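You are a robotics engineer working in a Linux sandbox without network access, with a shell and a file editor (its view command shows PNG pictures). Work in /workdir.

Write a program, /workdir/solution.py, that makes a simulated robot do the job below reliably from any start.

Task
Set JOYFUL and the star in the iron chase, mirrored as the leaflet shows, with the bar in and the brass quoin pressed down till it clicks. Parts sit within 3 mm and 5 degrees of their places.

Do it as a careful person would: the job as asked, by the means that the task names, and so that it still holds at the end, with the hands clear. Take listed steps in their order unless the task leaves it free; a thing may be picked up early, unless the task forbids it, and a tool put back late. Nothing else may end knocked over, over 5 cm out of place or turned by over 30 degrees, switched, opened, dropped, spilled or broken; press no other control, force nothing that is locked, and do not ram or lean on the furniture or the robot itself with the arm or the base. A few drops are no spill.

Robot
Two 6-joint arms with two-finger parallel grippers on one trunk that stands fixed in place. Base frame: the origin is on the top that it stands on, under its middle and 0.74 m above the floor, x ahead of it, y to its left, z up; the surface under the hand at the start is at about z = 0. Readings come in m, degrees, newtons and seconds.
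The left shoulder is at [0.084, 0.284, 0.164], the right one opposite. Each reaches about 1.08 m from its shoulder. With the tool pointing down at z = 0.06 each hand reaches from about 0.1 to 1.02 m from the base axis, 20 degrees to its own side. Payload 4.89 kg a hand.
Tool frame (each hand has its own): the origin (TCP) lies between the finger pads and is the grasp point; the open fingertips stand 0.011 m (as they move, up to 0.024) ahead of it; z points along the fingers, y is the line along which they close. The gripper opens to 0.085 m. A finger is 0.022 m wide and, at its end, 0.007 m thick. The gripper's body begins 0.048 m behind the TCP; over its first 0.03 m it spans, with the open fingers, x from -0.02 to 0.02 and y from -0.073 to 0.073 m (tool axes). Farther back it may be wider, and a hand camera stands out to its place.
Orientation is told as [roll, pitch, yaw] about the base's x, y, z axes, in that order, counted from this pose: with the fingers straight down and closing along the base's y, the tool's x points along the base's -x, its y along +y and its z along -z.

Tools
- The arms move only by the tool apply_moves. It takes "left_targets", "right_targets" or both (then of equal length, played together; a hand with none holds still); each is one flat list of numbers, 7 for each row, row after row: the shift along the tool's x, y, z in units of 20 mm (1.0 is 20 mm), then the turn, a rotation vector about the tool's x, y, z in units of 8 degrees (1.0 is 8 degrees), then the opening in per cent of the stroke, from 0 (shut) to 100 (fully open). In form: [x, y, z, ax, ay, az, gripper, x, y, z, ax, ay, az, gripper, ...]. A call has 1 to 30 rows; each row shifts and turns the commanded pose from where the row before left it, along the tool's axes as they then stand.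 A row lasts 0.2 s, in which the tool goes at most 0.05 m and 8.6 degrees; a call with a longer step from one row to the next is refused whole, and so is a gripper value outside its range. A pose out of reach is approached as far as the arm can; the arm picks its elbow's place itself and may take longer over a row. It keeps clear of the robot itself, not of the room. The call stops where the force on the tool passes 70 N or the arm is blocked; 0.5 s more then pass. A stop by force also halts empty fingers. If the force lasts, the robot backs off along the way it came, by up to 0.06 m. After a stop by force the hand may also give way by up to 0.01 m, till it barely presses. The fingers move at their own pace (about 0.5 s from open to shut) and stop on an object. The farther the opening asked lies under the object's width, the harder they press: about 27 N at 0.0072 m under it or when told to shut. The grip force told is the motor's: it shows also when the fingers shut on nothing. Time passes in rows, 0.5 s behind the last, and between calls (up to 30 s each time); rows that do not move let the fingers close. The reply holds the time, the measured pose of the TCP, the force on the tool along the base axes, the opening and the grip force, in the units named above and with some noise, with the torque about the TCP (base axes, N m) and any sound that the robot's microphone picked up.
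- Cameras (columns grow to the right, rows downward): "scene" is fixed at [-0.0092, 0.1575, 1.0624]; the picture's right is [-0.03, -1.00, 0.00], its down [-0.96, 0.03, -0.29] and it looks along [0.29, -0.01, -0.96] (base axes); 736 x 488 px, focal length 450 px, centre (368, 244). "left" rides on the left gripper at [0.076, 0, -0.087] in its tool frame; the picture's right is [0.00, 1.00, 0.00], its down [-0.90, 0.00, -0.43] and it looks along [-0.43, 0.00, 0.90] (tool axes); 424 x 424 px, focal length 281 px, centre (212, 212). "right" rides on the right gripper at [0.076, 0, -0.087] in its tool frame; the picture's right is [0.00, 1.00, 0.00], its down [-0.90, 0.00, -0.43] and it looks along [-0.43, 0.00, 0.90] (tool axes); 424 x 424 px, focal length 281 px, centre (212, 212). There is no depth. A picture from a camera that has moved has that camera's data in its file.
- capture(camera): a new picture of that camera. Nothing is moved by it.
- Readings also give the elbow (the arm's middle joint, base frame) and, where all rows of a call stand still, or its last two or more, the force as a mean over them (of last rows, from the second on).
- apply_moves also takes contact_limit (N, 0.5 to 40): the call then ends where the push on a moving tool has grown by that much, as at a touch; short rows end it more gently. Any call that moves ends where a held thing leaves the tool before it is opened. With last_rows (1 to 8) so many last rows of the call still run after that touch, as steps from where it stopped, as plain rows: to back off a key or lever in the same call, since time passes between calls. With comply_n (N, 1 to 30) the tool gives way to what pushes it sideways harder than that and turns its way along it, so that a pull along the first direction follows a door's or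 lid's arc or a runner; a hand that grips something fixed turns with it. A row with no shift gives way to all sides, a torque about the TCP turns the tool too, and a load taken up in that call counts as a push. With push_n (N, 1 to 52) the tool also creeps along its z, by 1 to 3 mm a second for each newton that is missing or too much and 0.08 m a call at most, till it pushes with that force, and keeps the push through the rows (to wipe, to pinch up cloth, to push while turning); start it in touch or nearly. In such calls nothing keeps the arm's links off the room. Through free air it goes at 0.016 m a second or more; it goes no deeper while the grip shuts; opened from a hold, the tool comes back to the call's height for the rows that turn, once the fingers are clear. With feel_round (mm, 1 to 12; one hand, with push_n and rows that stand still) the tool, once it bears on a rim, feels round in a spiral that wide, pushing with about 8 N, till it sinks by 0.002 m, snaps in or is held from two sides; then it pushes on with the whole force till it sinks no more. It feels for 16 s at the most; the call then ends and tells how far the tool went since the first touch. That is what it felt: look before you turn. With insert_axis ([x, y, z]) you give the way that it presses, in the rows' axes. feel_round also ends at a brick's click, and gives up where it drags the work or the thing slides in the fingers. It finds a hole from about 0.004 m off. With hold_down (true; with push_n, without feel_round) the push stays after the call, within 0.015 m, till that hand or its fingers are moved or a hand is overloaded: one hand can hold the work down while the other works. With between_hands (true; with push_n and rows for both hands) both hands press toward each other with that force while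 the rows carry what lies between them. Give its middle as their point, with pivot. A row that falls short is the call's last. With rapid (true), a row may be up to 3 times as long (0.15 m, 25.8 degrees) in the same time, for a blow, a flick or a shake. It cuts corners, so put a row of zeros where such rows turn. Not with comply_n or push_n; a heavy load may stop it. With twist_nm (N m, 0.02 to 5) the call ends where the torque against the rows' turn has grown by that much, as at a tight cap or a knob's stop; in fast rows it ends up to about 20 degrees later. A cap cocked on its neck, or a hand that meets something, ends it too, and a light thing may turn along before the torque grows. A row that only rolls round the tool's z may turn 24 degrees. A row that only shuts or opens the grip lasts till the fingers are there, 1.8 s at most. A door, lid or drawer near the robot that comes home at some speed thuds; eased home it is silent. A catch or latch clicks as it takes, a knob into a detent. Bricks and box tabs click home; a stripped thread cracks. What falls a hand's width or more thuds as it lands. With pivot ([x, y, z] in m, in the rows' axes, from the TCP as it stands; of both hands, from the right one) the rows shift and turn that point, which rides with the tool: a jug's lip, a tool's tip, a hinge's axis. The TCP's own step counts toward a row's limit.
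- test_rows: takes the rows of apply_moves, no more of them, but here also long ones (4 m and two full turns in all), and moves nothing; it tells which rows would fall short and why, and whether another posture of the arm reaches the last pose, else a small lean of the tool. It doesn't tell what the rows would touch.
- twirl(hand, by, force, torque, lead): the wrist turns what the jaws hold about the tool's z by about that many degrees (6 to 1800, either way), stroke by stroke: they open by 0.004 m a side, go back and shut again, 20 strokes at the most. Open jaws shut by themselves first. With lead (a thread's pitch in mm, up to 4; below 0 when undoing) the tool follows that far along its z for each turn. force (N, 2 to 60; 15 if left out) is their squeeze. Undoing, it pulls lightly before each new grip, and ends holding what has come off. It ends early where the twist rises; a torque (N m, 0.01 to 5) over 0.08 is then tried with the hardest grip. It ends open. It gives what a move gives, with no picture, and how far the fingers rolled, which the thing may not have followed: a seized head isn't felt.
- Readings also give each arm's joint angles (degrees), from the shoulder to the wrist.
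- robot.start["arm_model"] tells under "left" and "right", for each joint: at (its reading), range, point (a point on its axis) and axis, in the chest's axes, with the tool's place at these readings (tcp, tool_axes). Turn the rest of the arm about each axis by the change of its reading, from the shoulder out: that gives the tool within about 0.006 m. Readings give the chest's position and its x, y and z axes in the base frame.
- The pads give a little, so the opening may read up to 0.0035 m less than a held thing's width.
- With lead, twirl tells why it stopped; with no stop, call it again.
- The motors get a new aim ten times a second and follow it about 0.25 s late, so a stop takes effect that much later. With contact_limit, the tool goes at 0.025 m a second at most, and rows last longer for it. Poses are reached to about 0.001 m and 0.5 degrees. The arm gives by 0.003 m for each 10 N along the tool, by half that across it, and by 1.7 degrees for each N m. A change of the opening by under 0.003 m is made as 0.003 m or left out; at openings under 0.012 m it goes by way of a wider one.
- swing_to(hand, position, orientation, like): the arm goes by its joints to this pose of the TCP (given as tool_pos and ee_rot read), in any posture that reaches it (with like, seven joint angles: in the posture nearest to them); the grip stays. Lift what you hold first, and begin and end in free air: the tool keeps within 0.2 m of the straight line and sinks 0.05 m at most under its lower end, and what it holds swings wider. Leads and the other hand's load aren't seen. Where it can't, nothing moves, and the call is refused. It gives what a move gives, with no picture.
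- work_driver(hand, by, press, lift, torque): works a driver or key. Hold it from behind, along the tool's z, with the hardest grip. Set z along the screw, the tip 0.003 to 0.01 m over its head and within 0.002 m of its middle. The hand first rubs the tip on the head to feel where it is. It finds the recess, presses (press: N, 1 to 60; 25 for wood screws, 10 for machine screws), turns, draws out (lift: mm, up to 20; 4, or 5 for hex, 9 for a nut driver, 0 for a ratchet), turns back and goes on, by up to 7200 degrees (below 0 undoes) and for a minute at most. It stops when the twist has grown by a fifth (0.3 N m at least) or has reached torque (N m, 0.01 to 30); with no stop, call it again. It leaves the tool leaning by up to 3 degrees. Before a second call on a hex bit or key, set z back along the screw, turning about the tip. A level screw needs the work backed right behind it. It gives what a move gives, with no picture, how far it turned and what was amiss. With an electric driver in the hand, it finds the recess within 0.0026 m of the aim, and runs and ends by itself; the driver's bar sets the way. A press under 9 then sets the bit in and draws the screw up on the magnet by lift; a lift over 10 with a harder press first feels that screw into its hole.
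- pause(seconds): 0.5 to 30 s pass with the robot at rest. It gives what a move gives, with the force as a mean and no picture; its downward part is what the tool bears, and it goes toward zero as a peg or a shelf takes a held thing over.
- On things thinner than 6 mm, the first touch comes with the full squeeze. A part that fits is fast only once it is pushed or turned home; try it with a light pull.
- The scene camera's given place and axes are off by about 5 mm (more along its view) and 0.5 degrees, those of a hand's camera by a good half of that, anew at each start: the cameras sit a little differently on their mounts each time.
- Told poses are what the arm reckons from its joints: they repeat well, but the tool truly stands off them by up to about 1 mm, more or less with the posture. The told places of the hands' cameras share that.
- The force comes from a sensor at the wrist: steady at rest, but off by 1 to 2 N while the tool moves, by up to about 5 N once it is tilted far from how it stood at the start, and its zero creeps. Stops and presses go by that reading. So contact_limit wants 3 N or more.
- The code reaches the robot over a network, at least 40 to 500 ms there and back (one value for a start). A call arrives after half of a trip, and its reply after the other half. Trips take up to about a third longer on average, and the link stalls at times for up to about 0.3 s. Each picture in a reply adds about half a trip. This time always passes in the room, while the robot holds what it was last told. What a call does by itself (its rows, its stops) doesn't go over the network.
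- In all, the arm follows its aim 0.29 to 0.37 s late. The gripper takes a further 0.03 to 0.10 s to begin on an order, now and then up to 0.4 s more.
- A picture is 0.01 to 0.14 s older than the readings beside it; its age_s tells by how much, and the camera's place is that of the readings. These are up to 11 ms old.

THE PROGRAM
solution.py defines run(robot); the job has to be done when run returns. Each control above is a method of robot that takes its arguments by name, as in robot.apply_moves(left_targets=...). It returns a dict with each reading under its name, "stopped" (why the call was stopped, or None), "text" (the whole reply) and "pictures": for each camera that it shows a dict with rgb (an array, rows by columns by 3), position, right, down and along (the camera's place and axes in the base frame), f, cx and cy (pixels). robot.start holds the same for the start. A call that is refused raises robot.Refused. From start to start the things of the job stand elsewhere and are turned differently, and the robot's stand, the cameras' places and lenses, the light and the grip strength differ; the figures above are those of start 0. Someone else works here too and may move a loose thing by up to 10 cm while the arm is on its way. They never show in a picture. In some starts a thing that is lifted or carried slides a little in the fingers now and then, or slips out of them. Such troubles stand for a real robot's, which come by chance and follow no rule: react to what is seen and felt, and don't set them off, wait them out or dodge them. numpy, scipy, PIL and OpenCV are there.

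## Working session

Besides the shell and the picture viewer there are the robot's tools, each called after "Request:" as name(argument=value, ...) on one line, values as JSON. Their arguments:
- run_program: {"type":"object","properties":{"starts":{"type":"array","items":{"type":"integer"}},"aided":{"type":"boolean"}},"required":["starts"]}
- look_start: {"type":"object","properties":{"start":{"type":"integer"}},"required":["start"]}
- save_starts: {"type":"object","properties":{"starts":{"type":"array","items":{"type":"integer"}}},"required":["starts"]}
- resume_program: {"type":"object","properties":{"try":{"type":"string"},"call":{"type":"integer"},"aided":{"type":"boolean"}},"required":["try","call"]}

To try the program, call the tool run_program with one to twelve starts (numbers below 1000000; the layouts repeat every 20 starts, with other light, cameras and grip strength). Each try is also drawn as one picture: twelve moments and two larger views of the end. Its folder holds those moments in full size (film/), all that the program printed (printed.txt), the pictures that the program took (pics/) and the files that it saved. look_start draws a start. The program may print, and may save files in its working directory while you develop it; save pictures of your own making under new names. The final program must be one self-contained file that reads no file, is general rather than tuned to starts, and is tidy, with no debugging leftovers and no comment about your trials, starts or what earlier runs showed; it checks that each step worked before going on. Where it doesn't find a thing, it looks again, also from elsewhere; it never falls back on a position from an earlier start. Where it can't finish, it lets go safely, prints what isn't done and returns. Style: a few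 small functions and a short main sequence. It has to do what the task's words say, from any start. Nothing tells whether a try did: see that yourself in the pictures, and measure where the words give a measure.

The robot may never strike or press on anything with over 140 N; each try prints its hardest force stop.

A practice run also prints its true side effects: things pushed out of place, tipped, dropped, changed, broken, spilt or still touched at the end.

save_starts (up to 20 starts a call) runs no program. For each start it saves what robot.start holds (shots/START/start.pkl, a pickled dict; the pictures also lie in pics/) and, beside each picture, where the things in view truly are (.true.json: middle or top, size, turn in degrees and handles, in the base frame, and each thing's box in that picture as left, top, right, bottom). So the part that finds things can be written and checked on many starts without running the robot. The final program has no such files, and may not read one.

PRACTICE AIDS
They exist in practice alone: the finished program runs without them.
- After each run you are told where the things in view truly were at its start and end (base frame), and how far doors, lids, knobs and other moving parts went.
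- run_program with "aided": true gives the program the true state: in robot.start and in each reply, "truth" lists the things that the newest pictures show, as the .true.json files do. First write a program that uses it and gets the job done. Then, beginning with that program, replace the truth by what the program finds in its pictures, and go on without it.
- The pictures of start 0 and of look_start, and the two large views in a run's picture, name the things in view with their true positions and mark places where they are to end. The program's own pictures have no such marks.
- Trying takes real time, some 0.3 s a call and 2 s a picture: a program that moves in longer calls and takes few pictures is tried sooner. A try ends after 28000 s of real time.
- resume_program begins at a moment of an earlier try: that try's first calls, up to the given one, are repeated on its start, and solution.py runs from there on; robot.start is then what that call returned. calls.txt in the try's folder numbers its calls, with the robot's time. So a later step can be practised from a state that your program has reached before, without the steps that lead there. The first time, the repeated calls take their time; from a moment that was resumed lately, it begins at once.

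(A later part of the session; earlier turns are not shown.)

```bash
cd /workdir; cat dev/p7_work.py dev/p8_main.py dev/x_run.py dev/build.sh dev/lg.sh dev/ed.py
```

```text
# ---------------------------------------------------------------- the work

# Where the tool stands over the chase, with yaw and pitch, while its camera is measured.
MOUNT_VIEWS = [((0, 45, 90), -90, 0), ((40, -20, 70), 0, 20), ((0, 45, 90), 0, 0),
               ((0, -45, 90), 90, 0), ((10, 0, 110), 45, 10), ((10, 0, 110), -45, 10)]


def note(*args):
    pass


class Worker:
    """Both arms at work on a scene. One of them moves while the other is parked."""

    def __init__(self, robot):
        self.robot, self.scene = robot, Scene()
        self.planner = Planner(self.scene)
        self.arms = [Arm(robot, side) for side in ('right', 'left')]
        self.held, self.hold, self.views, self.surveys = None, None, [], 0
        self.closed_up = self.locked = self.checked = False

    @property
    def arm(self):
        return self.arms[0]

    # ------------------------------------------------------------ moving

    def try_travel(self, goal):
        """Goes to a pose if there is a free way within reach."""
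        gap = self.arm.gap if self.held else self.arm.opening
        way = self.planner.way(self.arm, self.arm.aim, goal, gap, self.held, self.hold)
        if way is None or not self.arm.reaches(way):
            note('no way', self.arm.side, goal[:3, 3], way is None)
            return False
        if not self.arm.play(way + [goal] * 2):
            raise Trouble(f'the {self.arm.side} arm was stopped on its way')
        return True

    def travel(self, goal):
        if not self.try_travel(goal):
            raise Trouble(f'the {self.arm.side} arm finds no free way')

    def use(self, arm):
        if arm is not self.arm:
            self.travel(self.arm.parking)
            self.arms.reverse()

    # ------------------------------------------------------------ looking

    def look_down(self, offset):
        """A view from high over this point of the board, or None where the arm cannot get there."""
        for back, height in ((0, 385), (40, 370), (90, 340)):
            eye = self.scene.board.pose[:3, 3] + (offset[0] - back, offset[1], height)
            tool = pointing((0, 0, 0), 0, 25)
            tool = shifted(tool, eye - (tool @ self.arm.mount)[:3, 3])
            if self.planner.room(self.arm, tool, [OPEN]) > 3 and self.try_travel(tool):
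                return self.arm.look()
        return None

    def find_workplace(self):
        """Raises both arms out of the way and finds board, leaflet and chase."""
        scene = self.scene
        for arm in self.arms:
            if not (arm.move(raised(arm.aim, 400)) and arm.move(arm.parking)):
                raise Trouble(f'the {arm.side} arm cannot be raised')
        scene.guess_board(View(self.robot.capture(camera='scene')['pictures']['scene']))
        if scene.board.pose is None:
            raise Trouble('the board is not to be seen')
        for arm, ahead in product(self.arms[:], (110, 100, 80, 130)):
            self.use(arm)
            view = self.look_down((ahead, 0))
            if view and not scene.find_board(view):
                scene.guess_board(view)
            elif view and scene.find_leaflet(view) and scene.find_chase(view):
                return
        raise Trouble('board, leaflet and chase are not all to be seen')

    def measure_camera(self, arm):
        """Finds how the camera sits on a hand, by looking at the chase from several sides."""
        self.use(arm)
        chase, views = self.scene.chase, []
        for at, yaw, pitch in MOUNT_VIEWS:
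            if len(views) < 4 and self.try_travel(pointing(chase.pose[:3, 3] + at, yaw, pitch)):
                views.append(arm.look())
        correction, quality = fit_mount(views, chase) if len(views) > 2 else (None, 0)
        note('mount', arm.side, quality, chase.pose[:3, 3], heading(chase.pose))
        if quality < 0.6:
            self.scene.chase.pose = None
            raise Trouble(f'the {arm.side} camera could not be measured')
        arm.correction, arm.measured = correction, True
        chase.pose[2, 3] = BOARD[2] + PLATE

    def survey(self):
        """Looks over the whole board from above, with the other arm too if need be."""
        scene, views, self.views = self.scene, self.views, []
        scene.forget_loose()
        for arm in self.arms[:]:
            self.use(arm)
            arm.grip(OPEN)
            self.surveys += 1
            ahead = (110, 60, 10)[self.surveys % 3 - 1]
            fresh = [view for side in (170, 0, -170)
                     for view in [self.look_down((ahead, side * arm.outward))] if view]
            fresh.sort(key=lambda view: abs(view.eye[1] - scene.board.pose[1, 3]))
            views = fresh + views
            if fresh:
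                scene.review(fresh)
                scene.find_parts(views)
            if fresh and all(part.pose is not None for part in scene.loose()[:1]):
                return
        raise Trouble('not all that is needed next is to be seen')

    def measure(self, chase=True):
        """Measures in one picture how the part sits in the fingers, and where the chase is."""
        view, part, scene = self.arm.look(), self.held, self.scene
        part.pose = self.arm.tool @ self.hold
        if chase and not scene.follow_chase([view]):
            raise Trouble('the chase is not where it was')
        fit = fit_in_hand(view, part, scene.hiding())
        note('in hand', part.name, 'fit %.2f' % fit, 'moved', (between(self.arm.tool, part.pose) - self.hold)[:3, 3], turn_of(between(self.arm.tool, part.pose) @ np.linalg.inv(self.hold)))
        if fit < 0.4:
            raise Trouble(f'{part.name} cannot be made out in the fingers')
        self.hold = between(self.arm.tool, part.pose)

    # ------------------------------------------------------------ handling

    def tool_for(self, frame):
        return frame @ np.linalg.inv(self.hold)

    def plan(self, part, goals, loose=False):
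        """The best transfer of a part to one of the goals that an arm really can make, or None."""
        for arm in self.arms[:]:
            for _, transfer in zip(range(4), self.planner.transfers(arm, part, goals, loose)):
                self.use(arm)
                hold, width, _ = transfer.grasp
                tool, end = (frame @ np.linalg.inv(hold) for frame in (part.pose, transfer.goal))
                there = self.planner.way(arm, arm.aim, backed(tool, APPROACH), transfer.opening)
                over = there and self.planner.way(arm, shifted(tool, HOVER * Z),
                                                  shifted(end, HOVER * Z), width, part, hold)
                if over and arm.reaches(there + [tool] * 3 + over + [end]):
                    return transfer
                note('plan rejected', arm.side, tool[:3, 3], there is None, over is None)
        return None

    def pick(self, part, transfer):
        arm, (hold, width, _) = self.arm, transfer.grasp
        arm.grip(transfer.opening)
        self.travel(backed(part.pose @ np.linalg.inv(hold), APPROACH))
        self.views = [arm.look()]
        before = part.pose
        if not self.scene.confirm(self.views, part):
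            raise Trouble(f'{part.name} does not lie where it was seen')
        self.views, tool = [], part.pose @ np.linalg.inv(hold)
        self.closed_up &= part.name == 'quoin'
        note('pick', part.name, arm.side, 'hold', hold[:3, 3], 'lean %.0f' % angle(tool[:3, 2], -Z), 'open %.0f' % transfer.opening, 'moved', (part.pose - before)[:3, 3], turn_of(between(before, part.pose)))
        if not (arm.move(backed(tool, 22), 8, 1) and arm.steer(tool, 3, contact_limit=6)):
            raise Trouble(f'the fingers touched something beside {part.name}')
        arm.grip(0)
        note('gap', arm.gap, width)
        self.held, self.hold = part, squared(between(arm.tool, part.pose))
        if not breadth(part, self.hold) - 4 < arm.gap < width + 1.5:
            self.let_go(transfer.opening)
            raise Trouble(f'the fingers did not close on {part.name}')
        if not arm.move(shifted(arm.aim, HOVER * Z), 8):
            raise Trouble(f'{part.name} did not come up')

    def let_go(self, opening):
        """Opens the fingers and draws them back."""
        self.held.pose, self.held, self.hold = self.arm.tool @ self.hold, None, None
        self.arm.grip(opening)
        self.arm.move(backed(self.arm.aim, APPROACH), 8, 2)

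    def lay(self, goal):
        """Puts the held part down on a free spot."""
        self.travel(self.tool_for(shifted(goal, HOVER * Z)))
        self.measure(chase=False)
        self.arm.steer(self.tool_for(shifted(goal, 5 * Z)), contact_limit=5)
        self.arm.steer(self.tool_for(shifted(goal, -1.5 * Z)), 1, contact_limit=4)
        self.let_go(self.arm.gap + 12)

    def entry(self, target, height, wanted, beside=0):
        """The pose at a height over a target in the chase that leaves the held part most room.

        Room beyond the wanted counts no more; that to other parts counts as larger by `beside`.
        """
        part, scene = self.held, self.scene
        fingers = place(np.linalg.inv(self.hold), hand_skin(round(self.arm.gap))[0])
        points = place(shifted(target, height * Z), np.r_[part.skin, fingers])
        points = place(scene.chase.pose, points[points[:, 2] < BODY + 4])
        others = [other for other in scene.parts if other.seat is not None]

        def badness(shift):
            at = points + rotate(scene.chase.pose, shift)
            room = np.minimum(distance_to([scene.chase], at), distance_to(others, at) + beside)
            return np.log(np.mean(np.exp(-3 * np.minimum(room, wanted)))) + 0.02 * shift @ shift

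        best = np.zeros(3)
        for step in (1.5, 0.5, 0.15):
            best = min(best + step * np.array(list(product(range(-2, 3), range(-2, 3), [0]))), key=badness)
        return shifted(target, best + height * Z)

    def in_chase(self):
        """Pose of the held part in the frame of the chase."""
        return between(self.scene.chase.pose, self.arm.tool @ self.hold)

    def steer_part(self, frame, step=2, **options):
        """Brings the held part to a pose in the chase. Tells whether nothing was in its way."""
        before = self.arm.force[2]
        free = self.arm.steer(self.tool_for(self.scene.chase.pose @ frame), step, **options)
        now = self.in_chase()
        note('  steer', frame[:3, 3], 'err', (now - frame)[:3, 3], turn_of(between(frame, now)), 'F', self.arm.force)
        return free and self.arm.force[2] - before < 4

    def align(self, frame, within):
        """Brings the foot of the held part over a pose, by tilting where a whole mm is too much."""
        self.steer_part(frame)
        foot = -self.held.half[2] * Z
        for _ in range(5):
            miss = place(self.in_chase(), foot) - place(frame, foot)
            if (np.abs(miss[:2]) <= within).all():
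                break
            miss = rotate(self.scene.chase.pose, miss * (np.abs(miss) > (*within, 99)))
            whole = np.round(miss) * (np.abs(miss) > 0.6)
            tilt = np.cross(Z, np.sign(miss) * (np.abs(miss) > 0.2)) / 2 * (not whole.any())
            self.arm.move(nudged(self.arm.aim, np.r_[-whole, tilt], np.eye(3)), rest=1)
            note('  align', place(self.in_chase(), foot) - place(frame, foot), whole, tilt, 'F', self.arm.force)

    def sink(self, height, step=1.5):
        """Lowers the held part straight down to a height in the chase, unless it meets something."""
        before, drop = self.arm.force[2], self.in_chase()[2, 3] - height
        self.arm.move(shifted(self.arm.aim, -drop * Z), step, 1, contact_limit=6)
        note('  sink', '%.1f' % height, self.in_chase()[:3, 3], 'F', self.arm.force)
        return self.in_chase()[2, 3] < height + 1.5 and self.arm.force[2] - before < 6

    def enter(self, target, aside):
        """Lowers the held part, by sight, first beside the other parts and then within the walls."""
        name, floor = self.held.name, target[2, 3]
        self.measure()
        self.align(shifted(self.entry(target, 14, 3.5), (HOVER - 5 - 14) * Z), (1, 1))
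        if not self.sink(floor + 16, 2):
            return False
        self.measure()
        low = shifted(self.entry(target, 4, 2, beside=name != 'bar'), aside)
        within = {'quoin': (0.6, 0.3), 'bar': (0.7, 0.45)}.get(name, (0.7, 0.7))
        self.align(shifted(low, 10 * Z), within)
        return self.sink(floor + 6, 1) and self.sink(floor + 3)

    def insert(self, target):
        """Takes the held part to its place in the chase and lets it go there."""
        part, arm = self.held, self.arm
        self.travel(self.tool_for(self.scene.chase.pose @ shifted(target, HOVER * Z)))
        for aside in (0 * X, 0.6 * Y, -0.6 * Y, 0.7 * X, -0.7 * X, 1.2 * Y, -1.2 * Y):
            if self.enter(target, aside):
                break
            arm.move(shifted(arm.aim, (target[2, 3] + HOVER - self.in_chase()[2, 3]) * Z), 4, 2)
        else:
            raise Trouble(f'{part.name} does not go into its place')
        if part.name in TYPE:
            self.steer_part(shifted(target, 2.5 * Z), 1)
        self.sink(target[2, 3] - 0.5, 0.8)
        self.let_go(arm.gap + (6 if part.name == 'bar' else 10))
        if part.name == 'bar':
            self.close_up()
        self.inspect(part)

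    def inspect(self, part):
        views = [self.arm.look()]
        if not (self.scene.follow_chase(views) and self.scene.check_seat(views, part)):
            raise Trouble(f'{part.name} does not sit in its place')

    def advance(self, part):
        """Moves a part into the chase, or else to where it can be gripped better."""
        rolls = rolls_needed(part, part.pose)
        if rolls == 0:
            turns = [turn for turn in alike(part) if (part.pose @ turn)[2, 2] > 0]
            part.pose = part.pose @ turns[0]
            targets = [release_in_chase(part) @ turn for turn in alike(part) if turn[2, 2] > 0]
            transfer = self.plan(part, [self.scene.chase.pose @ target for target in targets])
            if transfer:
                target = between(self.scene.chase.pose, transfer.goal)
                self.pick(part, transfer)
                return self.insert(target)
        for left, loose in [(rolls - 1, False), (rolls, False), (rolls, True)][rolls == 0:]:
            goals = [goal for goal in self.planner.rests(part, left)
                     if left < rolls or np.linalg.norm((goal - part.pose)[:3, 3]) > 25]
            transfer = self.plan(part, goals, loose)
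            if transfer:
                self.pick(part, transfer)
                return self.lay(transfer.goal)
        raise Trouble(f'there is no way to grip {part.name}')

    def stand_over(self, frames, gap):
        """Brings an empty hand over the first of these tool poses that has room. Gives that pose."""
        for arm, frame in product(self.arms[:], frames):
            tool = self.scene.chase.pose @ frame
            if self.planner.room(arm, tool, [gap]) > 0.5:
                self.use(arm)
                arm.grip(gap)
                if self.try_travel(backed(tool, HOVER)):
                    return frame
        raise Trouble('no hand can get to the chase')

    def close_up(self):
        """Squeezes bar and row against the far wall, so that the quoin has room."""
        near, far = INNER_X - BLOCK_LENGTH - BAR[0], INNER_X + WALL
        frame = self.stand_over([pointing(((near + far) / 2, y, 9.5 + tip_ahead(82)), yaw)
                                 for y in (0, 10, -10) for yaw in (90, -90)], 82)
        arm, scene = self.arm, self.scene
        if not scene.follow_chase([arm.look()]):
            raise Trouble('the chase is not where it was')
        arm.steer(backed(scene.chase.pose @ frame, 18))
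        if not arm.steer(scene.chase.pose @ frame, 2, contact_limit=6):
            raise Trouble('the fingers do not get down beside the bar')
        for opening in (72, 65, far - near - 4):
            arm.grip(opening)
        note('squeeze', arm.gap, arm.force, arm.reply[arm.side + '_grip_force'])
        squeezed = arm.gap
        arm.grip(72)
        arm.move(backed(arm.aim, APPROACH), 6, 2)
        if squeezed > far - near + 2.5:
            raise Trouble('the bar does not close up to the row')
        self.closed_up, scene.parts[-1].pose = True, None

    def press(self, quoin):
        """Presses on the quoin with shut fingers until it clicks."""
        top = place_in_chase(quoin)[:3, 3] + (0, 0, quoin.half[2] + tip_ahead(0))
        frame = self.stand_over([pointing(top + 5 * Z, yaw) for yaw in (0, 180, 90, -90)], 0)
        arm, tool = self.arm, self.scene.chase.pose @ frame
        arm.steer(tool, 3, contact_limit=6)
        for force in (20, 35, 50):
            if not arm.clicked and arm.tool[2, 3] < tool[2, 3] + 2:
                arm.play([arm.aim] * 8, push_n=force)
                note('press', force, arm.tool[2, 3] - tip_ahead(0), arm.force, arm.clicked, arm.reply['stopped'])
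        arm.aim = arm.tool
        arm.move(backed(arm.aim, APPROACH), 6)
        self.locked = any(arm.clicked for arm in self.arms)
        if not self.locked:
            quoin.seat = None
            raise Trouble('the quoin does not click')

    def recover(self):
        """Gets the hand empty and clear after a trouble, and forgets where the loose parts lie."""
        arm = self.arm
        arm.play([arm.aim])
        if self.held and arm.gap > 8:
            self.put_aside(self.held)
        self.held = self.hold = None
        arm.move(raised(arm.aim, 120), 10)
        self.scene.forget_loose()

    def put_aside(self, part):
        """Puts the held part on a free spot, or where that fails on what is under it."""
        arm, rolls = self.arm, rolls_needed(part, self.arm.tool @ self.hold)
        arm.move(raised(arm.aim, 90), 8)
        goals = sorted(self.planner.rests(part, rolls), key=lambda goal: np.linalg.norm(
            turn_of(between(arm.tool @ self.hold, goal))))
        for goal in goals[:9]:
            tool = self.tool_for(goal)
            if self.planner.room(arm, tool, [arm.gap], part) > 0 and self.try_travel(shifted(tool, HOVER * Z)):
                break
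        arm.move(shifted(arm.aim, -(arm.tool @ self.hold)[2, 3] * Z), 1.5, contact_limit=6)
        self.let_go(arm.gap + 10)

    def withdraw(self):
        """Leaves both hands open and clear of the work."""
        self.recover()
        self.arm.grip(OPEN)
        self.try_travel(self.arm.parking)

    def next_step(self):
        """Does what is due next."""
        scene, loose = self.scene, self.scene.loose()
        unmeasured = [arm for arm in self.arms if not arm.measured]
        if scene.chase.pose is None:
            self.find_workplace()
        elif unmeasured:
            self.measure_camera(unmeasured[-1])
        elif self.locked:
            self.checked = True
            self.survey()
        elif not loose:
            self.press(scene.parts[-1])
        elif loose[0].name == 'quoin' and not self.closed_up:
            self.close_up()
        elif loose[0].pose is None:
            self.survey()
        else:
            self.advance(loose[0])
        self.planner.setbacks *= len(scene.loose()) >= len(loose)


# ---------------------------------------------------------------- the main sequence

MOST_STEPS, MOST_SETBACKS = 120, 8


def attempt(step):
    """Tells whether a step went through."""
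    try:
        step()
    except Exception as trouble:
        print(f'Setback: {trouble}.')
        note('TROUBLE', trouble, '' if isinstance(trouble, Trouble) else __import__('traceback').format_exc())
        return False
    return True


def run(robot):
    worker = Worker(robot)
    for _ in range(MOST_STEPS):
        if worker.checked or worker.planner.setbacks > MOST_SETBACKS:
            break
        if not attempt(worker.next_step):
            worker.planner.setbacks += 1
            attempt(worker.recover)
    attempt(worker.withdraw)
    undone = [f'{part.name} is not set' for part in worker.scene.loose()]
    undone += [] if worker.locked else ['the quoin is not pressed home']
    print('Not done: ' + ', '.join(undone) if undone else 'Done: all is set and the quoin is home.')


def note(*args):
    import time
    with open('log.txt', 'a') as f, np.printoptions(precision=2, suppress=True, linewidth=250):
        print('%4.0f' % (time.time() - T0), *args, file=f)


_run, MOST_SETBACKS = run, 4


def run(robot):
    import time, pickle, traceback
    global T0
    T0 = time.time()
    record, look, init, W = [], Arm.look, Worker.__init__, []

    def spy(arm):
        view, worker = look(arm), W[0]
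        s = worker.scene
        record.append(dict(rgb=view.rgb.astype('u1'), told=view.told, f=view.focal, corr=arm.correction, tool=arm.tool, gap=arm.gap, side=arm.side,
                           held=worker.held and worker.held.name, hold=worker.hold, tag=traceback.extract_stack()[-2].name,
                           poses={t.name: t.pose for t in [s.board, s.leaflet, s.chase, *s.parts]}, seats={p.name: p.seat for p in s.parts}))
        note('LOOK', len(record) - 1, record[-1]['tag'])
        return view
    Arm.look = spy
    Worker.__init__ = lambda self, robot: (init(self, robot), W.append(self))[0]
    try:
        _run(robot)
    finally:
        pickle.dump(record, open('record.pkl', 'wb'))
#!/bin/bash
# usage: build.sh [extra files]; joins the pieces into solution.py
cd /workdir; cat dev/p[1-9]_*.py "$@" > solution.py; python -m py_compile solution.py && wc -l solution.py
#!/bin/bash
# lg.sh pattern [grep regex]
for d in /workdir/runs/$1; do echo "== $(basename $d)"; grep -E "${2:-.}" $d/log.txt | sed 's/stopped in row [0-9]* ([a-z ]*): /STOP /; s/the force on the tool changed.*//; s/  */ /g; s/\[ /[/g; s/ \]/]/g' | cut -c1-${W:-190}; done
P1,P2,P3,P4,P5,P6,P7,P8=('/workdir/dev/'+f for f in('p1_geometry.py','p2_shapes.py','p3_track.py','p4_find.py','p5_arm.py','p6_plan.py','p7_work.py','p8_main.py'))
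def sub(p,old,new):
    s=open(p).read();assert s.count(old)==1,(p,old,s.count(old));open(p,'w').write(s.replace(old,new))
def cut(p,start,end,new):
    s=open(p).read();assert s.count(start)==1,(p,start,s.count(start));i=s.index(start);j=s.index(end,i) if end else len(s);open(p,'w').write(s[:i]+new+s[j:])
```

```bash
cd /workdir; ls runs; W=220 dev/lg.sh 016_start6 | tail -n +1 | grep -v -E "steer|align|sink|fits|LOOK" | head -120
```

```text
002_start1
003_start7
004_start16
004_start5
005_start5
006_start5
007_start7
008_start10
008_start11
008_start6
009_start20
009_start21
009_start22
009_start23
009_start28
009_start30
009_start31
009_start33
009_start34
009_start38
010_start1
011_start1
012_start1
013_start1
014_start0
014_start2
014_start3
014_start4
015_start0
015_start10
015_start23
015_start4
016_start10
016_start11
016_start2
016_start6
== 016_start6
 27 no way left [168.39 -123.39 103.5] True
 29 mount left 0.9713261648745519 [165.02 -75.12 13.47] -0.11744647645155425
 46 mount right 0.9375 [165.09 -75.9 13.37] -0.22530961945738015
 55 chase fit 0.73 810 [165.18 -76.54 13.5] -0.27 moved [0.09 -0.63 0.]
 58 found Y 0.80 [233. 161. 19.] 55/0 False
 58 found F 0.77 [344. -292. 19.] 176/20 False
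 58 found J 0.77 [254. 75. 19.] -108/0 False
 58 found U 0.73 [140. 170. 17.] -42/1 False
 58 found O 0.73 [115. -263. 19.] 76/0 False
 58 found L 0.72 [254. -235. 19.] -65/0 False
 58 found star 0.70 [251. 8. 19.] -3/0 False
 59 found bar 0.86 [303. -77. 17.] 180/0 False
 63 found quoin 0.60 [251. -77. 19.] -0/0 False
 71 confirm J 0.92
 71 pick J right hold [0. 0. 27.78] lean 0 open 32 moved [0.62 0.32 0.01] [0. -0.01 -0.19]
 77 gap 17.9 18.0
 89 chase fit 0.77 124 [164.77 -75.16 13.5] -0.21 moved [-0.41 1.37 -0.]
 89 in hand J fit 0.80 moved [0.29 -0.01 -0.01] [-0. -0.01 -0.]
 96 chase fit 0.79 124 [165.01 -75.27 13.5] -0.27 moved [0.24 -0.11 -0.]
 96 in hand J fit 0.82 moved [0.03 -0.01 -0.] [-0. -0.01 -0.]
 114 chase fit 0.78 139 [164.86 -75.11 13.5] -0.16 moved [-0.15 0.17 -0.]
 114 SEAT J fit 0.95 score 0.95 81 [-0.33 0.06 -0.] free 0.95 [-0.06 0.01 -0.4] 0.6
 130 confirm O 0.80
 130 pick O right hold [-0. 0. 23.31] lean 15 open 44 moved [0.17 1.29 0.01] [-0. -0. 0.]
 137 gap 0.0 30.0
 141 TROUBLE the fingers did not close on O 
 158 chase fit 0.76 1022 [165.24 -76.56 13.5] -0.23 moved [0.38 -1.45 0.]
 158 SEAT J fit 0.72 score 0.72 261 [-0.44 0.15 0.] free 0.82 [-0.29 0.38 1.81] 1.6
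 159 found O 0.84 [207. -259. 19.] -109/0 False
 159 found star 0.81 [251. 8. 19.] -3/0 False
 159 found L 0.76 [254. -235. 19.] -65/0 False
 159 found U 0.75 [141. 169. 19.] -43/0 False
 159 found F 0.75 [344. -292. 19.] 175/20 False
 159 found Y 0.74 [233. 161. 19.] 55/0 False
 160 found bar 0.91 [303. -77. 17.] -0/0 False
 160 found quoin 0.77 [251. -77. 19.] 0/0 False
 169 confirm O 0.83
 169 pick O right hold [-2.5 0. 28.93] lean 15 open 50 moved [0.61 1.73 0.01] [0. -0. -0.37]
 174 gap 36.1 36.0
 182 chase fit 0.72 112 [164.72 -75.85 13.5] -0.18 moved [-0.52 0.71 -0.]
 182 in hand O fit 0.76 moved [1.26 0. -1.27] [0. -0.35 -0.]
 191 chase fit 0.82 100 [164.73 -75.68 13.5] -0.27 moved [0.01 0.16 -0.]
 191 in hand O fit 0.85 moved [0.01 -0. -0.01] [0. -0.02 -0.]
 205 chase fit 0.80 150 [164.67 -75.69 13.5] -0.13 moved [-0.05 -0. -0.]
 205 SEAT O fit 0.86 score 0.86 82 [-0.59 0.42 0.] free 0.89 [-0.59 0.59 0.57] 1.4
 210 confirm Y 0.88
 210 pick Y right hold [2.5 0. 26.55] lean 0 open 50 moved [-0.84 0.14 0.01] [0.02 -0. -0.46]
 215 gap 36.1 36.0
 220 SHORT [-205.86 -36.28 4.81] [0.3 -0.1 0.7] STOP the held thing left the tool; the commanded pose is now the measured one
 220 TROUBLE the right arm was stopped on its way 
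 241 chase fit 0.77 1024 [165.78 -76.62 13.5] -0.18 moved [1.11 -0.93 0.]
 241 SEAT J fit 0.80 score 0.80 146 [-0.32 0.14 0.] free 0.72 [-0.22 0.06 0.98] 0.2
 241 SEAT O fit 0.82 score 0.82 227 [-0.66 0.42 0.] free 0.77 [-0.89 0.04 0.45] 2.2
 241 found L 0.89 [255. -235. 19.] -65/0 False
 241 found Y 0.87 [228. 141. 19.] 51/0 False
 241 found star 0.79 [251. 8. 19.] -3/0 False
 241 found U 0.76 [141. 169. 19.] -43/0 False
 242 found bar 0.90 [304. -77. 17.] -0/0 False
 243 found quoin 0.75 [252. -77. 19.] -0/0 False
 243 found F 0.79 [346. -293. 13.] 176/20 False
 250 confirm Y 0.89
 250 pick Y right hold [2.5 0. 26.55] lean 0 open 50 moved [-1.3 0.29 0.01] [0.02 -0. -0.61]
 256 gap 36.1 36.0
 263 chase fit 0.81 246 [164.82 -75.87 13.5] -0.29 moved [-0.96 0.75 -0.]
 263 in hand Y fit 0.84 moved [-0.25 -0. -0.54] [0. -1.41 0.]
 268 chase fit 0.82 225 [164.58 -75.95 13.5] -0.23 moved [-0.24 -0.09 -0.]
 268 in hand Y fit 0.88 moved [0.03 0.01 -0.01] [0. 0.03 0.]
 284 chase fit 0.78 261 [164.99 -76.2 13.5] -0.06 moved [0.41 -0.25 0.]
 284 SEAT Y fit 0.90 score 0.90 59 [-0.22 0.82 0.] free 0.91 [-0.24 0.53 0.63] 0.6
 290 confirm F 0.28
 290 TROUBLE F does not lie where it was seen 
 302 chase fit 0.72 1392 [165.72 -76.54 13.5] -0.17 moved [0.73 -0.34 0.]
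 302 SEAT J fit 0.73 score 0.73 183 [-0.26 0.25 0.] free 0.67 [-0.08 -0.22 0.91] 2.2
 302 SEAT O fit 0.78 score 0.78 225 [-0.26 0.61 0.] free 0.68 [-0.26 0.71 0.26] 0.7
 302 SEAT Y fit 0.77 score 0.77 209 [-0.35 0.75 0.] free 0.71 [-0.57 0.49 0.58] 2.3
 303 found U 0.74 [140. 170. 17.] -42/2 False
 303 found F 0.73 [344. -292. 18.] 176/20 False
 303 found L 0.71 [254. -235. 19.] -65/0 False
 304 found bar 0.90 [303. -77. 17.] -0/0 False
 307 found star 0.68 [251. 8. 19.] -3/0 False
 308 found quoin 0.61 [251. -77. 19.] -0/0 False
 318 confirm F 0.77
 318 pick F right hold [-2.5 0. 26.55] lean 20 open 50 moved [-0.37 0.76 -1.07] [-0.13 0.3 -0.14]
 325 gap 36.4 36.0
 336 chase fit 0.80 262 [165.76 -76.42 13.5] -0.14 moved [0.04 0.12 0.]
 336 in hand F fit 0.69 moved [-0.5 -0. 0.01] [-0. -0. 0.]
 341 chase fit 0.75 252 [165.68 -76.22 13.5] -0.15 moved [-0.08 0.2 0.]
 342 in hand F fit 0.62 moved [-0.09 -0. 0.01] [-0. -0.01 0.]
 356 chase fit 0.82 342 [165.77 -76.12 13.5] -0.15 moved [0.09 0.11 0.]
 356 SEAT F fit 0.85 score 0.85 89 [-0.45 1.15 0.] free 0.86 [-0.51 1.02 0.22] 1.0
 372 confirm U 0.72
 372 pick U left hold [-0. 0. 26.55] lean 2 open 50 moved [-0.32 -0.54 0.02] [0.03 0.03 -1.43]
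 376 gap 36.4 36.0
 384 chase fit 0.74 302 [165.82 -75.79 13.5] -0.11 moved [0.04 0.33 -0.]
 384 in hand U fit 0.59 moved [-0.13 -0. -1.56] [-0. 0.73 0.]
 389 chase fit 0.79 235 [165.96 -75.77 13.5] -0.13 moved [0.15 0.02 -0.]
 389 in hand U fit 0.62 moved [0.01 -0.01 -0.02] [-0. 0. 0.]
 406 chase fit 0.77 373 [165.91 -75.64 13.5] -0.12 moved [-0.06 0.13 -0.]
 406 SEAT U fit 0.85 score 0.85 94 [-0.27 0.95 0.] free 0.84 [-0.28 1.06 0.6] 0.7
 411 confirm L 0.83
 411 pick L left hold [-2.5 0. 26.55] lean 0 open 50 moved [0.06 0.97 0.01] [-0.01 0. -0.19]
 416 gap 36.1 36.0
 423 chase fit 0.76 335 [165.65 -75.9 13.51] -0.12 moved [-0.26 -0.25 0.]
 423 in hand L fit 0.78 moved [0.15 -0. -0.01] [0. -0.02 -0.]
 429 chase fit 0.72 221 [165.94 -75.69 13.51] -0.15 moved [0.29 0.2 0.]
 429 in hand L fit 0.69 moved [-0.03 -0. -0.] [-0. -0.01 0.]
 444 chase fit 0.81 413 [165.73 -75.78 13.51] -0.14 moved [-0.22 -0.08 -0.]
 444 SEAT L fit 0.91 score 0.91 73 [0.1 0.69 0.] free 0.93 [0.04 0.62 0.2] 1.0
 447 confirm star 0.93
 447 pick star left hold [-0. 0. 26.55] lean 0 open 50 moved [-0.13 0.88 0.02] [-0.01 0. 0.02]
 453 gap 36.1 36.0
 458 chase fit 0.79 264 [165.72 -75.64 13.51] -0.17 moved [-0.01 0.14 0.]
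 458 in hand star fit 0.80 moved [0.38 0.01 -0.01] [0. -0.01 0.]
 463 chase fit 0.78 173 [165.74 -75.74 13.51] -0.22 moved [0.02 -0.1 0.]
 463 in hand star fit 0.81 moved [0.37 0.03 -0.86] [0. -1.57 0.01]
 476 SHORT [-2.77 1.56 -0.53] [-2.2 0.4 0.9] STOP 
 480 chase fit 0.83 355 [165.92 -75.67 13.51] -0.20 moved [0.18 0.07 -0.]
 480 SEAT star fit 0.91 score 0.91 80 [0.06 0.57 0.] free 0.90 [-0.09 0.04 0.48] 2.9
 495 confirm bar 0.88
```

```bash
cd /workdir; cat dev/cq.py dev/t9.py dev/ih.py dev/rec.py dev/dl.py
```

```text
from rec import *
from scipy.optimize import least_squares
name=sys.argv[1]
# measured edge points (pixels+normal) for each of the 12 box edges, then a joint fit of shape and poses
data=[]
for f in sorted(glob.glob('runs/01[5-9]_*/record.pkl')):
    R=pickle.load(open(f,'rb'))
    for i,r in enumerate(R):
        first=r['tag']=='measure' and R[i-1]['tag']=='pick' and r['held']==name
        pk=r['tag']=='pick' and i+1<len(R) and R[i+1]['held']==name
        if not(first or pk):continue
        s=rscene(r);v=rview(r);p=[p for p in s.parts if p.name==name][0]
        if first:p.pose=r['tool']@r['hold']
        if pk and not is_flat(p.pose):continue
        st=p.pose.copy();p.edges=p.edges[~p.edges[:,4].any(1)]
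        track(p,[v],(3,3,2,2,2,3),s.hiding(),radii=(5,3,2))
        P,n,off,w=match_edges(v,p,2,[v.hand]+s.hiding());k=w>.3
        loc=place(np.linalg.inv(p.pose),P[k]);px=v.project(P[k])+n[k]*off[k,None]
        fr=p.pose.copy();fr[:3,:3]=st[:3,:3] if first else pose(turn=heading(p.pose)*Z)[:3,:3]@pose(turn=180*X*(st[2,2]<0))[:3,:3]
        data.append((v,fr,loc,px,n[k],first,st,f[5:-11]))
h=p.half
def shape(loc,q):
    t=(loc[:,2:]+h[2])/(2*h[2]);sx=q[0]*t+q[2]*(1-t);sy=q[1]*t+q[3]*(1-t)
    return np.c_[loc[:,:1]*sx/2/h[0],loc[:,1:2]*sy/2/h[1],h[2]-(1-t)*q[4]]
def res(x,fix):
    q=np.where(np.isnan(fix),x[:5],fix);out=[]
    for j,(v,fr,loc,px,n,first,st,_) in enumerate(data):
        d=x[5+4*j:9+4*j];F=nudged(fr,np.r_[d[:3],0,0,d[3]],np.eye(3))
        out.append(np.sum((v.project(place(F,shape(loc,q)))-px)*n,1))
    return np.concatenate(out+[(x[:5]-p.size[[0,1,0,1,2]])*1e-3])
N=np.nan;a,b,c=p.size
for fix in([a,b,a,b,c],[a,b,a,b,N],[a,N,a,N,N] if name!="bar" else [a,b,N,b,N]):
    x0=np.r_[a,b,a,b,c,np.zeros(4*len(data))];r=least_squares(res,x0,args=(np.array(fix),),loss='soft_l1',f_scale=.3)
    print(np.where(np.isnan(fix),r.x[:5],fix),'rms %.3f'%np.sqrt(np.mean(r.fun**2)),'dz',np.array([r.x[7+4*j]+d[1][2,3]-d[6][2,3] for j,d in enumerate(data)]).round(1))
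print([d[5] for d in data])
from rec import *
for run in sys.argv[1:]:
  R=load(run);out=[]
  for i,r in enumerate(R):
    if r['tag']!='measure' or R[i-1]['tag']=='measure' and R[i-2]['tag']=='measure':continue
    if R[i-1]['tag']!='measure':hold=r['hold']
    s=rscene(r);v=rview(r);p=[p for p in s.parts if p.name==r['held']][0]
    p.pose=r['tool']@hold;s.follow_chase([v]);ax=r['tool'][:3,:3]
    f0,c=track(p,[v],(1,.05,.1,.02,.1,.05),s.hiding(),ax);d0=(between(r['tool'],p.pose)-hold)[:3,3]
    p.pose=r['tool']@hold
    f,c=track(p,[v],(2,.05,2,.02,5,.05),s.hiding(),ax,(6,4,3,2,1.5,1.5))
    h=between(r['tool'],p.pose);d=(h-hold)[:3,3]
    out.append('%s %.2f x%+.1f / %.2f x%+.1f z%+.1f r%+.1f'%(p.name.ljust(4),f0,d0[0],f,d[0],d[2],turn_of(h@np.linalg.inv(hold))[1]))
  print(run);[print('  ',' | '.join(out[k:k+4])) for k in range(0,len(out),4)]
from rec import *
ims=[]
for a in sys.argv[1:]:
    run,i=a.split(':');r=load(run)[int(i)];s=rscene(r);v=rview(r);p=[p for p in s.parts if p.name==(r['held'] or 'quoin')][0]
    if r['held']:p.pose=r['tool']@r['hold'];s.follow_chase([v]);f=fit_in_hand(v,p,s.hiding())
    else:s.follow_chase([v]);f=track(p,[v],(2,2,2,2,2,2),s.hiding())[0]
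    c=v.project(p.pose[:3,3]);x,y=np.int32(423-c)*4
    crop=lambda im:im[max(y-200,0):y+260,max(x-400,0):x+400]
    ims.append(crop(draw(v,[],sc=4)));ims.append(crop(draw(v,s.hiding(),sc=4)))
    print(a,p.name,'%.2f'%f,between(s.chase.pose,p.pose)[:3,3],'eye',place(np.linalg.inv(s.chase.pose),v.eye))
sheet(ims,2)
from dl import *
def load(run): return pickle.load(open(f'/workdir/runs/{run}/record.pkl','rb'))
def rview(r,corr=None):
    T=r['told'];pic=dict(rgb=r['rgb'],f=r['f'],cx=212,cy=212,position=T[:3,3]/1000,right=T[:3,0],down=T[:3,1],along=T[:3,2])
    return View(pic,r['corr'] if corr is None else corr,make_hand(r['gap'],r['tool']))
def rscene(r):
    s=Scene()
    for t in [s.board,s.leaflet,s.chase,*s.parts]: t.pose=r['poses'][t.name]
    for p in s.parts: p.seat=r['seats'][p.name]
    return s
import sys,glob,pickle,json,time,re
src=''.join(open(f).read() for f in sorted(glob.glob('/workdir/dev/p[1-9]_*.py')))
import os
if open('/workdir/tmp/_lib.py').read()!=src:
    open(f'/workdir/tmp/_lib{os.getpid()}','w').write(src);os.replace(f'/workdir/tmp/_lib{os.getpid()}','/workdir/tmp/_lib.py')
sys.path.insert(0,'/workdir/tmp')
from _lib import *
import _lib
np.set_printoptions(suppress=True,linewidth=200,precision=2)
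def truth(s):
    T={}
    for c in('scene','left','right'):
        for t in json.load(open(f'/workdir/shots/{s%20}/pics/000_{c}.true.json'))['things']:
            n=t['name'];k=n.split()[1].upper() if n.startswith('letter ') else 'star' if 'star' in n else n.split()[-1];T[k]=t
    return T
def mkview(o,corr=np.eye(4)):
    tool=camera_pose(o['pic'])@np.linalg.inv(o['mount'])
    return View(o['pic'],corr,make_hand(o['gap'],tool))
def draw(view,things,sc=2,boxes=(),crop=None):
    im=cv2.resize(view.rgb[:,:,::-1].astype('u1'),None,fx=sc,fy=sc,interpolation=cv2.INTER_CUBIC)
    for t in things:
        if t.pose is None or not len(t.edges):continue
        P,n,off,w=match_edges(view,t,1.5,[view.hand]+[k for k in things if k.pose is not None and k.name!='hand'])
        for p,o,k in zip(view.project(P),off,w):
            cv2.circle(im,tuple(((p+.5)*sc*8-4).round().astype(int)),8,(0,255,0) if k>.2 and abs(o)<.7 else (0,0,255) if k>.2 else (255,0,255),-1,cv2.LINE_AA,3)
    for t in boxes:
        for b in t.boxes:
            uv=view.project(place(t.pose,corners(b)));h=cv2.convexHull(np.clip((uv+.5)*sc,-9e3,9e3).astype('i4'));cv2.polylines(im,[h],True,(255,255,0),1)
    if im.shape[0]==im.shape[1]: im=im[::-1,::-1].copy()
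    return im
def sheet(ims,cols,out='/workdir/tmp/a.png'):
    h=max(i.shape[0] for i in ims);w=max(i.shape[1] for i in ims)
    ims=[cv2.copyMakeBorder(i,0,h-i.shape[0],0,w-i.shape[1],0) for i in ims]
    ims=ims+[ims[0]*0]*(-len(ims)%cols);cv2.imwrite(out,np.vstack([np.hstack(ims[i:i+cols]) for i in range(0,len(ims),cols)]))
def runview(run,name,corr=np.eye(4),gap=85):
    f=f'/workdir/runs/{run}/pics/{name}';j=json.load(open(f+'.json'));pic=dict(j);pic['rgb']=cv2.imread(f+'.png')[:,:,::-1]
    return pic
import _lib as L
```

```bash
cd /workdir; export OMP_NUM_THREADS=1; for r in 016_start2 016_start6 016_start11 016_start10; do W=200 dev/lg.sh $r | awk '/confirm quoin/{f=1} f' | grep -v -E "fits" | head -42; done | cut -c1-170
```

```text
 509 confirm quoin 0.68
 509 pick quoin right hold [2.5 0. 24.5] lean 0 open 64 moved [1.1 -0.36 0.02] [-0. -0.01 -0.26]
 513 gap 50.0 50.0
 520 LOOK 55 measure
 520 chase fit 0.67 483 [265.43 -22.75 13.53] 0.41 moved [0.45 0.66 0.]
 520 in hand quoin fit 0.78 moved [0.07 0. 0.09] [0. -2.15 -0.]
 522 steer [-27.5 0. 37.5] err [0.05 -2.18 -0.37] [-0.1 -0.06 -0.01] F [-0.6 -0.5 -2.3]
 523 align [-0.24 0.04 -0.67] [0. -2. 0.] [0. 0. -0.] F [-0.7 -1. -1.5]
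 525 sink 26.5 [-27.93 0.22 27.03] F [-0.9 -0.2 -1.5]
 526 LOOK 56 measure
 526 chase fit 0.77 462 [265.58 -22.73 13.54] 0.40 moved [0.15 0.02 0.]
 526 in hand quoin fit 0.87 moved [0.02 -0. 0.02] [0. 0. -0.]
 529 steer [-24.8 0. 24.5] err [-0.67 -1.92 -0.3] [-0.1 -0.26 -0.09] F [-4. 0. -1.2]
 531 align [-0.93 -0.83 -1.21] [-1. -2. 0.] [0. -0. 0.] F [-5.2 -1.5 -0.8]
 533 align [-0.85 -0.43 -1.33] [-1. -1. -0.] [0. -0. 0.] F [-8.2 -1.9 -0.7]
 535 align [0.51 -0.18 -1.32] [-1. -0. -0.] [0. -0. 0.] F [-7.5 -1.7 -1.2]
 538 SHORT [-2.28 0.16 -2.69] [-1.7 -1.7 -0.9] STOP 
 538 sink 16.5 [-24.23 0.17 20.07] F [-1.7 -1.7 -0.9]
 542 LOOK 57 measure
 542 chase fit 0.78 513 [267.17 -22.7 13.54] 0.50 moved [1.59 0.03 0.]
 542 in hand quoin fit 0.84 moved [-0.05 0. 0.02] [0. -0.01 -0.]
 544 steer [-27.5 0. 37.5] err [-0.16 -2.08 0.49] [0.09 -0.17 -0.09] F [-0.8 -0.3 -2.3]
 545 align [0.42 -0.1 0.39] [0. -2. 0.] [0. 0. -0.] F [-0.5 -0.6 -2.]
 547 sink 26.5 [-28.45 -0.07 25.69] F [-0.8 -0.9 -1.9]
 548 LOOK 58 measure
 548 chase fit 0.77 449 [267.31 -22.44 13.54] 0.50 moved [0.14 0.26 0.]
 548 in hand quoin fit 0.85 moved [0.03 0. 0.01] [0. 0. -0.]
 551 steer [-24.8 0.6 24.5] err [-1.3 -1.82 0.85] [-0.01 -0.47 -0.18] F [-5. 0.4 -0.3]
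 552 align [-1.06 -0.91 0.03] [-1. -2. -0.] [0. -0. 0.] F [-7.7 -2.6 -1.5]
 554 align [-0.65 0.23 0.13] [-1. -1. -0.] [0. -0. 0.] F [-7.4 -3.6 -1.8]
 557 align [0.55 0.41 0.13] [-1. -0. -0.] [0. -0. 0.] F [-8.6 0. -1.9]
 559 align [0.55 0.31 0.13] [-0. 0. -0.] [-0.5 0. 0.] F [-8.1 0.1 -1.3]
 562 align [0.84 0.31 0.65] [-0. 0. -0.] [-0.5 0. 0.] F [-8.1 -0.3 -1.7]
 567 SHORT [-1.9 0.27 -5.58] [-4.2 0.3 -2.1] STOP 
 567 sink 16.5 [-24.11 1.27 21.93] F [-4.2 0.3 -2.1]
 572 LOOK 59 measure
 572 chase fit 0.63 468 [268.95 -22.78 13.54] 0.53 moved [1.64 -0.34 -0.]
 572 in hand quoin fit 0.84 moved [-0.04 0. 0.02] [0. -0. -0.]
 575 steer [-27.5 0. 37.5] err [0.74 -0.9 -0.13] [0.09 0.03 -0.12] F [-0.9 -0.4 -2.]
 577 sink 26.5 [-26.86 -0.85 27.57] F [-1.1 -1. 1.2]
 578 LOOK 60 measure
 578 chase fit 0.65 452 [268.98 -22.66 13.54] 0.53 moved [0.03 0.13 0.]
 570 confirm quoin 0.69
 570 pick quoin right hold [2.5 0. 24.5] lean 0 open 64 moved [-0.01 0.18 0.02] [0. 0.01 -0.09]
 576 gap 50.1 50.0
 581 LOOK 61 measure
 581 chase fit 0.79 517 [166.01 -77.25 13.51] -0.22 moved [-0.11 -0.38 0.]
 581 in hand quoin fit 0.83 moved [-0.59 -0. -0.51] [-0. -2.44 0.01]
 584 steer [-27.5 0. 37.5] err [-0. 1.5 1.02] [0.21 -0.04 -0.18] F [0. -0.6 -1.]
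 586 align [-0.29 -0.26 0.52] [0. 2. -0.] [-0. 0. 0.] F [-0.1 -0.4 -0.6]
 588 sink 26.5 [-27.7 0.1 26.52] F [0.3 -0.5 -0.1]
 589 LOOK 62 measure
 589 chase fit 0.81 439 [165.76 -77.34 13.51] -0.21 moved [-0.24 -0.09 0.]
 589 in hand quoin fit 0.82 moved [-0.01 -0. -0.] [-0. -0.01 0.01]
 591 steer [-24.8 0. 24.5] err [-0.81 1.45 0.11] [0.31 0.07 -0.2] F [-1.7 -0.5 -0.2]
 593 align [-0.84 -0.59 0.11] [-1. 2. -0.] [-0. -0. 0.] F [-3.8 0.1 0.6]
 595 align [-0.66 -0.78 0.3] [-1. -0. 0.] [0. -0. 0.] F [-6. 0.9 -0.6]
 597 align [0.28 -0.45 0.09] [-1. -1. 0.] [0. -0. 0.] F [-7.5 -0.9 -0.3]
 599 align [0.28 -0.16 -0.31] [-0. -0. 0.] [0.5 -0. 0.] F [-7. -1. -0.4]
 603 SHORT [-0.82 -2.45 -1.75] [-3.8 0.9 -0.9] STOP 
 603 sink 16.5 [-24.23 0.15 20.6] F [-3.8 0.9 -0.9]
 607 LOOK 63 measure
 607 chase fit 0.69 477 [166.98 -76.73 13.51] -0.49 moved [1.22 0.6 0.]
 607 in hand quoin fit 0.86 moved [-0.01 -0. -0.01] [-0. -0.02 0.01]
 609 steer [-27.5 0. 37.5] err [-0.49 0.84 -0.58] [-0.09 -0.01 0.16] F [-0.1 -0.3 -0.8]
 612 sink 26.5 [-27.8 0.98 27.92] F [-0.3 -0.2 2.3]
 613 LOOK 64 measure
 613 chase fit 0.72 458 [166.89 -76.71 13.51] -0.53 moved [-0.09 0.02 -0.]
 613 in hand quoin fit 0.81 moved [0.03 0. -0.01] [-0. -0.01 0.01]
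 616 steer [-24.8 0.6 24.5] err [-0.99 1.95 3.23] [0.21 -0. 0.2] F [-3.7 -2.5 12.2]
 618 SHORT [0.87 -1.46 -4.71] [-3.6 1.4 11.9] []
 618 align [0.32 1.26 3.33] [-1. 2. -0.] [-0. -0. 0.] F [-3.6 1.4 11.9]
 620 align [0.89 0.46 3.14] [0. 1. -0.] [-0. 0. 0.] F [-2.6 1.5 11.7]
 622 align [0.68 -0.14 3.05] [1. 0. -0.] [-0. 0. 0.] F [0.1 1.3 11.3]
 623 align [0.28 -0.34 3.05] [1. -0. 0.] [0. 0. -0.] F [0.3 2.1 11.1]
 625 align [0.08 -0.45 3.25] [-0. -0. 0.] [0.5 -0. 0.] F [-0.3 1.3 11.5]
 626 SHORT [1.2 1.24 -11.33] [0.2 1. 2.9] STOP 
 626 sink 16.5 [-25.54 -0.57 27.96] F [0.2 1. 2.9]
 629 LOOK 65 measure
 629 chase fit 0.74 496 [167.14 -76.84 13.51] -0.52 moved [0.25 -0.13 -0.]
 629 in hand quoin fit 0.86 moved [-0.03 -0. -0.] [-0. -0.02 0.01]
 631 steer [-27.5 0. 37.5] err [0.33 2.37 0.23] [0.21 0.01 0.19] F [-0.5 -0.4 -0.7]
 633 align [0.25 0.2 0.63] [0. 2. -0.] [-0. 0. 0.] F [0. -0.4 -0.8]
 635 sink 26.5 [-27.15 0.71 27.93] F [-0.7 -0.3 3.1]
 570 confirm quoin 0.71
 570 pick quoin left hold [2.5 0. 24.5] lean 0 open 64 moved [0.14 0.88 0.01] [0. 0.01 0.34]
 575 gap 49.9 50.0
 580 LOOK 58 measure
 580 chase fit 0.74 481 [264.51 -76.58 13.52] -0.12 moved [0.73 0.26 0.]
 580 in hand quoin fit 0.80 moved [0.66 0. 0.17] [-0. -1.42 0.]
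 582 steer [-27.5 0. 37.5] err [0.14 0.83 0.33] [-0.2 -0.17 0.11] F [0.1 0. -1.4]
 584 sink 26.5 [-27.61 1.03 26.32] F [-0.2 -0.4 -1.]
 585 LOOK 59 measure
 585 chase fit 0.80 442 [264.44 -76.7 13.51] -0.09 moved [-0.07 -0.12 -0.]
 585 in hand quoin fit 0.80 moved [0.03 0. 0.] [-0. 0.01 0.]
 587 steer [-24.8 0. 24.5] err [0.19 0.67 -0.18] [-0.21 -0.08 0.07] F [-1. 0. -1.4]
 588 align [0.31 0.63 -0.18] [0. 1. 0.] [-0. 0. 0.] F [-1.2 0. -1.3]
 590 align [0.11 -1.27 -0.08] [0. 1. 0.] [-0. 0. 0.] F [-0.7 0.5 -1.1]
 591 align [0.27 -0.47 -0.48] [-0. -1. -0.] [0. 0. 0.] F [-0.1 0.5 -1.4]
 592 align [0.21 -0.26 0.02] [-0. -0. -0.] [0.5 0. 0.] F [-0.3 0.4 -1.4]
 596 SHORT [-0.25 -0.64 -1.46] [0. -0.1 -1.5] STOP 
 596 sink 16.5 [-24.61 0.59 18.52] F [0. -0.1 -1.5]
 599 LOOK 60 measure
 599 chase fit 0.83 485 [264.63 -76.51 13.51] -0.10 moved [0.19 0.19 -0.]
 599 in hand quoin fit 0.84 moved [-0. 0. -0.] [-0. 0.01 0.]
 601 steer [-27.5 0. 37.5] err [0.6 1.19 0.12] [0.29 -0.08 0.1] F [0.2 -0.1 -1.8]
 602 align [0.72 0.35 0.02] [0. 1. 0.] [-0. 0. 0.] F [0.2 0.2 -1.7]
 605 sink 26.5 [-26.7 0.19 27.42] F [0.1 -0.3 -1.3]
 605 LOOK 61 measure
 605 chase fit 0.82 442 [264.47 -76.69 13.51] -0.06 moved [-0.16 -0.18 -0.]
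 605 in hand quoin fit 0.82 moved [0.01 -0. -0.] [-0. 0. 0.01]
 608 steer [-24.65 0.6 24.5] err [-0.07 0.39 0.41] [0.29 0.11 0.05] F [-2.7 -0.2 -0.9]
 610 align [-0.01 0.44 0.6] [0. 0. 0.] [-0.5 0. 0.] F [-3.4 0.2 -1.7]
 611 align [0.08 0.32 0.62] [0. 0. 0.] [-0.5 0. 0.] F [-3.7 -0.1 -1.6]
 613 align [0.08 0.08 0.32] [0. 0. 0.] [-0.5 0. 0.] F [-0.9 0.4 -1.4]
 619 SHORT [-0.53 0.45 -2.37] [-0.8 0.1 -1.9] STOP 
 619 sink 16.5 [-24.27 0.54 18.52] F [-0.8 0.1 -1.9]
 622 LOOK 62 measure
 622 chase fit 0.83 484 [264.69 -76.67 13.52] -0.07 moved [0.22 0.02 0.]
 622 in hand quoin fit 0.85 moved [0. 0. -0.01] [-0. 0.01 0.]
 624 steer [-27.5 0. 37.5] err [0.71 0.65 -0.08] [-0.21 0.01 0.04] F [0.4 -0.3 -1.5]
 626 sink 26.5 [-27.09 0.85 26.82] F [0.1 -0.2 -1.6]
 627 LOOK 63 measure
 627 chase fit 0.82 443 [264.66 -76.61 13.52] -0.07 moved [-0.03 0.06 -0.]
 627 in hand quoin fit 0.81 moved [0.01 0. -0.] [-0. 0.01 0.]
 629 steer [-24.8 -0.6 24.5] err [0.36 1.69 0.41] [-0.21 0.2 0.04] F [-2.7 -0.2 -0.8]
 579 confirm quoin 0.75
 579 pick quoin right hold [-2.5 0. 24.5] lean 0 open 64 moved [-0.38 -0.34 0.02] [0. 0.01 -0.93]
 585 gap 50.0 50.0
 590 LOOK 61 measure
 591 chase fit 0.51 314 [265.97 -175.19 13.53] -0.02 moved [-0.83 -0.32 0.]
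 591 in hand quoin fit 0.70 moved [-0.52 -0. 0.84] [-0. -2.09 0.]
 592 steer [-27.35 -0. 37.5] err [0.12 -0.87 0.18] [-0.1 -0.01 0.01] F [-0.6 -0.2 -1.8]
 594 sink 26.5 [-27.33 -0.87 25.18] F [-0.5 0.2 -1.4]
 595 LOOK 62 measure
 595 chase fit 0.49 264 [265.97 -174.95 13.53] 0.05 moved [-0. 0.24 0.]
 595 in hand quoin fit 0.83 moved [-0.03 -0. 0.01] [-0. -0.01 0.01]
 597 steer [-24.5 -0. 24.5] err [0. 0.92 0.26] [-0.1 -0. -0.07] F [-0.5 -0.3 -2.2]
 598 align [0.2 -0.16 0.06] [-0. 1. 0.] [-0. -0. 0.] F [-0.5 -0.5 -2.1]
 601 sink 16.5 [-24.05 -0.43 17.37] F [1.4 -0.1 -0.1]
 603 sink 13.5 [-23.95 -0.78 12.67] F [0.7 -0.3 -0.9]
 605 sink 10.0 [-24.06 -0.78 11.07] F [3.5 0.8 0.]
 609 LOOK 63 inspect
 609 chase fit 0.65 445 [266. -174.93 13.53] 0.02 moved [0.03 0.02 0.]
 609 SEAT quoin fit 0.69 score 0.69 54 [0.31 -0.57 0.] free 0.95 [-0.39 -0.45 2.24] 1.2
 609 TROUBLE quoin does not sit in its place 
 615 LOOK 64 look_down
 617 LOOK 65 look_down
 619 LOOK 66 look_down
 620 chase fit 0.81 2012 [266.9 -174.91 13.53] 0.08 moved [0.9 0.01 0.]
 620 SEAT J fit 0.88 score 0.88 179 [0.21 0.16 0.] free 0.88 [0.23 0.14 0.16] 0.3
 620 SEAT O fit 0.90 score 0.90 226 [0.1 0.38 0.01] free 0.89 [0.22 0.37 0.13] 0.5
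 620 SEAT Y fit 0.86 score 0.86 166 [0.11 0.6 0.01] free 0.83 [0.12 0.77 0.2] 0.8
 620 SEAT F fit 0.90 score 0.90 156 [0.1 0.55 0.] free 0.78 [0.06 0.78 0.3] 1.0
 620 SEAT U fit 0.89 score 0.89 204 [0.27 0.43 0.] free 0.78 [0.19 0.48 0.42] 1.3
 620 SEAT L fit 0.86 score 0.86 141 [0.18 0.76 0.] free 0.84 [-0.08 0.74 -0.11] 1.5
 620 SEAT star fit 0.88 score 0.88 212 [0.27 0.62 0.] free 0.89 [0.02 0.83 0.44] 2.4
 620 SEAT bar fit 0.71 score 0.71 130 [-0.03 0.51 0.] free 0.73 [0.19 0.38 0.38] 0.8
 621 found quoin 0.81 [241. -175. 24.] 0/0 True
 632 HEARD ['heard: snap']
 632 SHORT [-0.02 -1.14 6.63] [-4.6 -2.7 18.8] ['heard: snap']
 632 press 20 33.9 [-4.6 -2.7 18.8] True None
 635 SHORT [0.33 -0.23 6.4] [-0.3 -0.2 -1.] []
 640 LOOK 67 look_down
 642 LOOK 68 look_down
 645 LOOK 69 look_down
 645 chase fit 0.86 1740 [266.86 -174.81 13.53] 0.07 moved [-0.04 0.1 0.]
 645 SEAT J fit 0.91 score 0.91 146 [0.21 0.06 0.01] free 0.77 [0.29 0.01 0.53] 1.0
```

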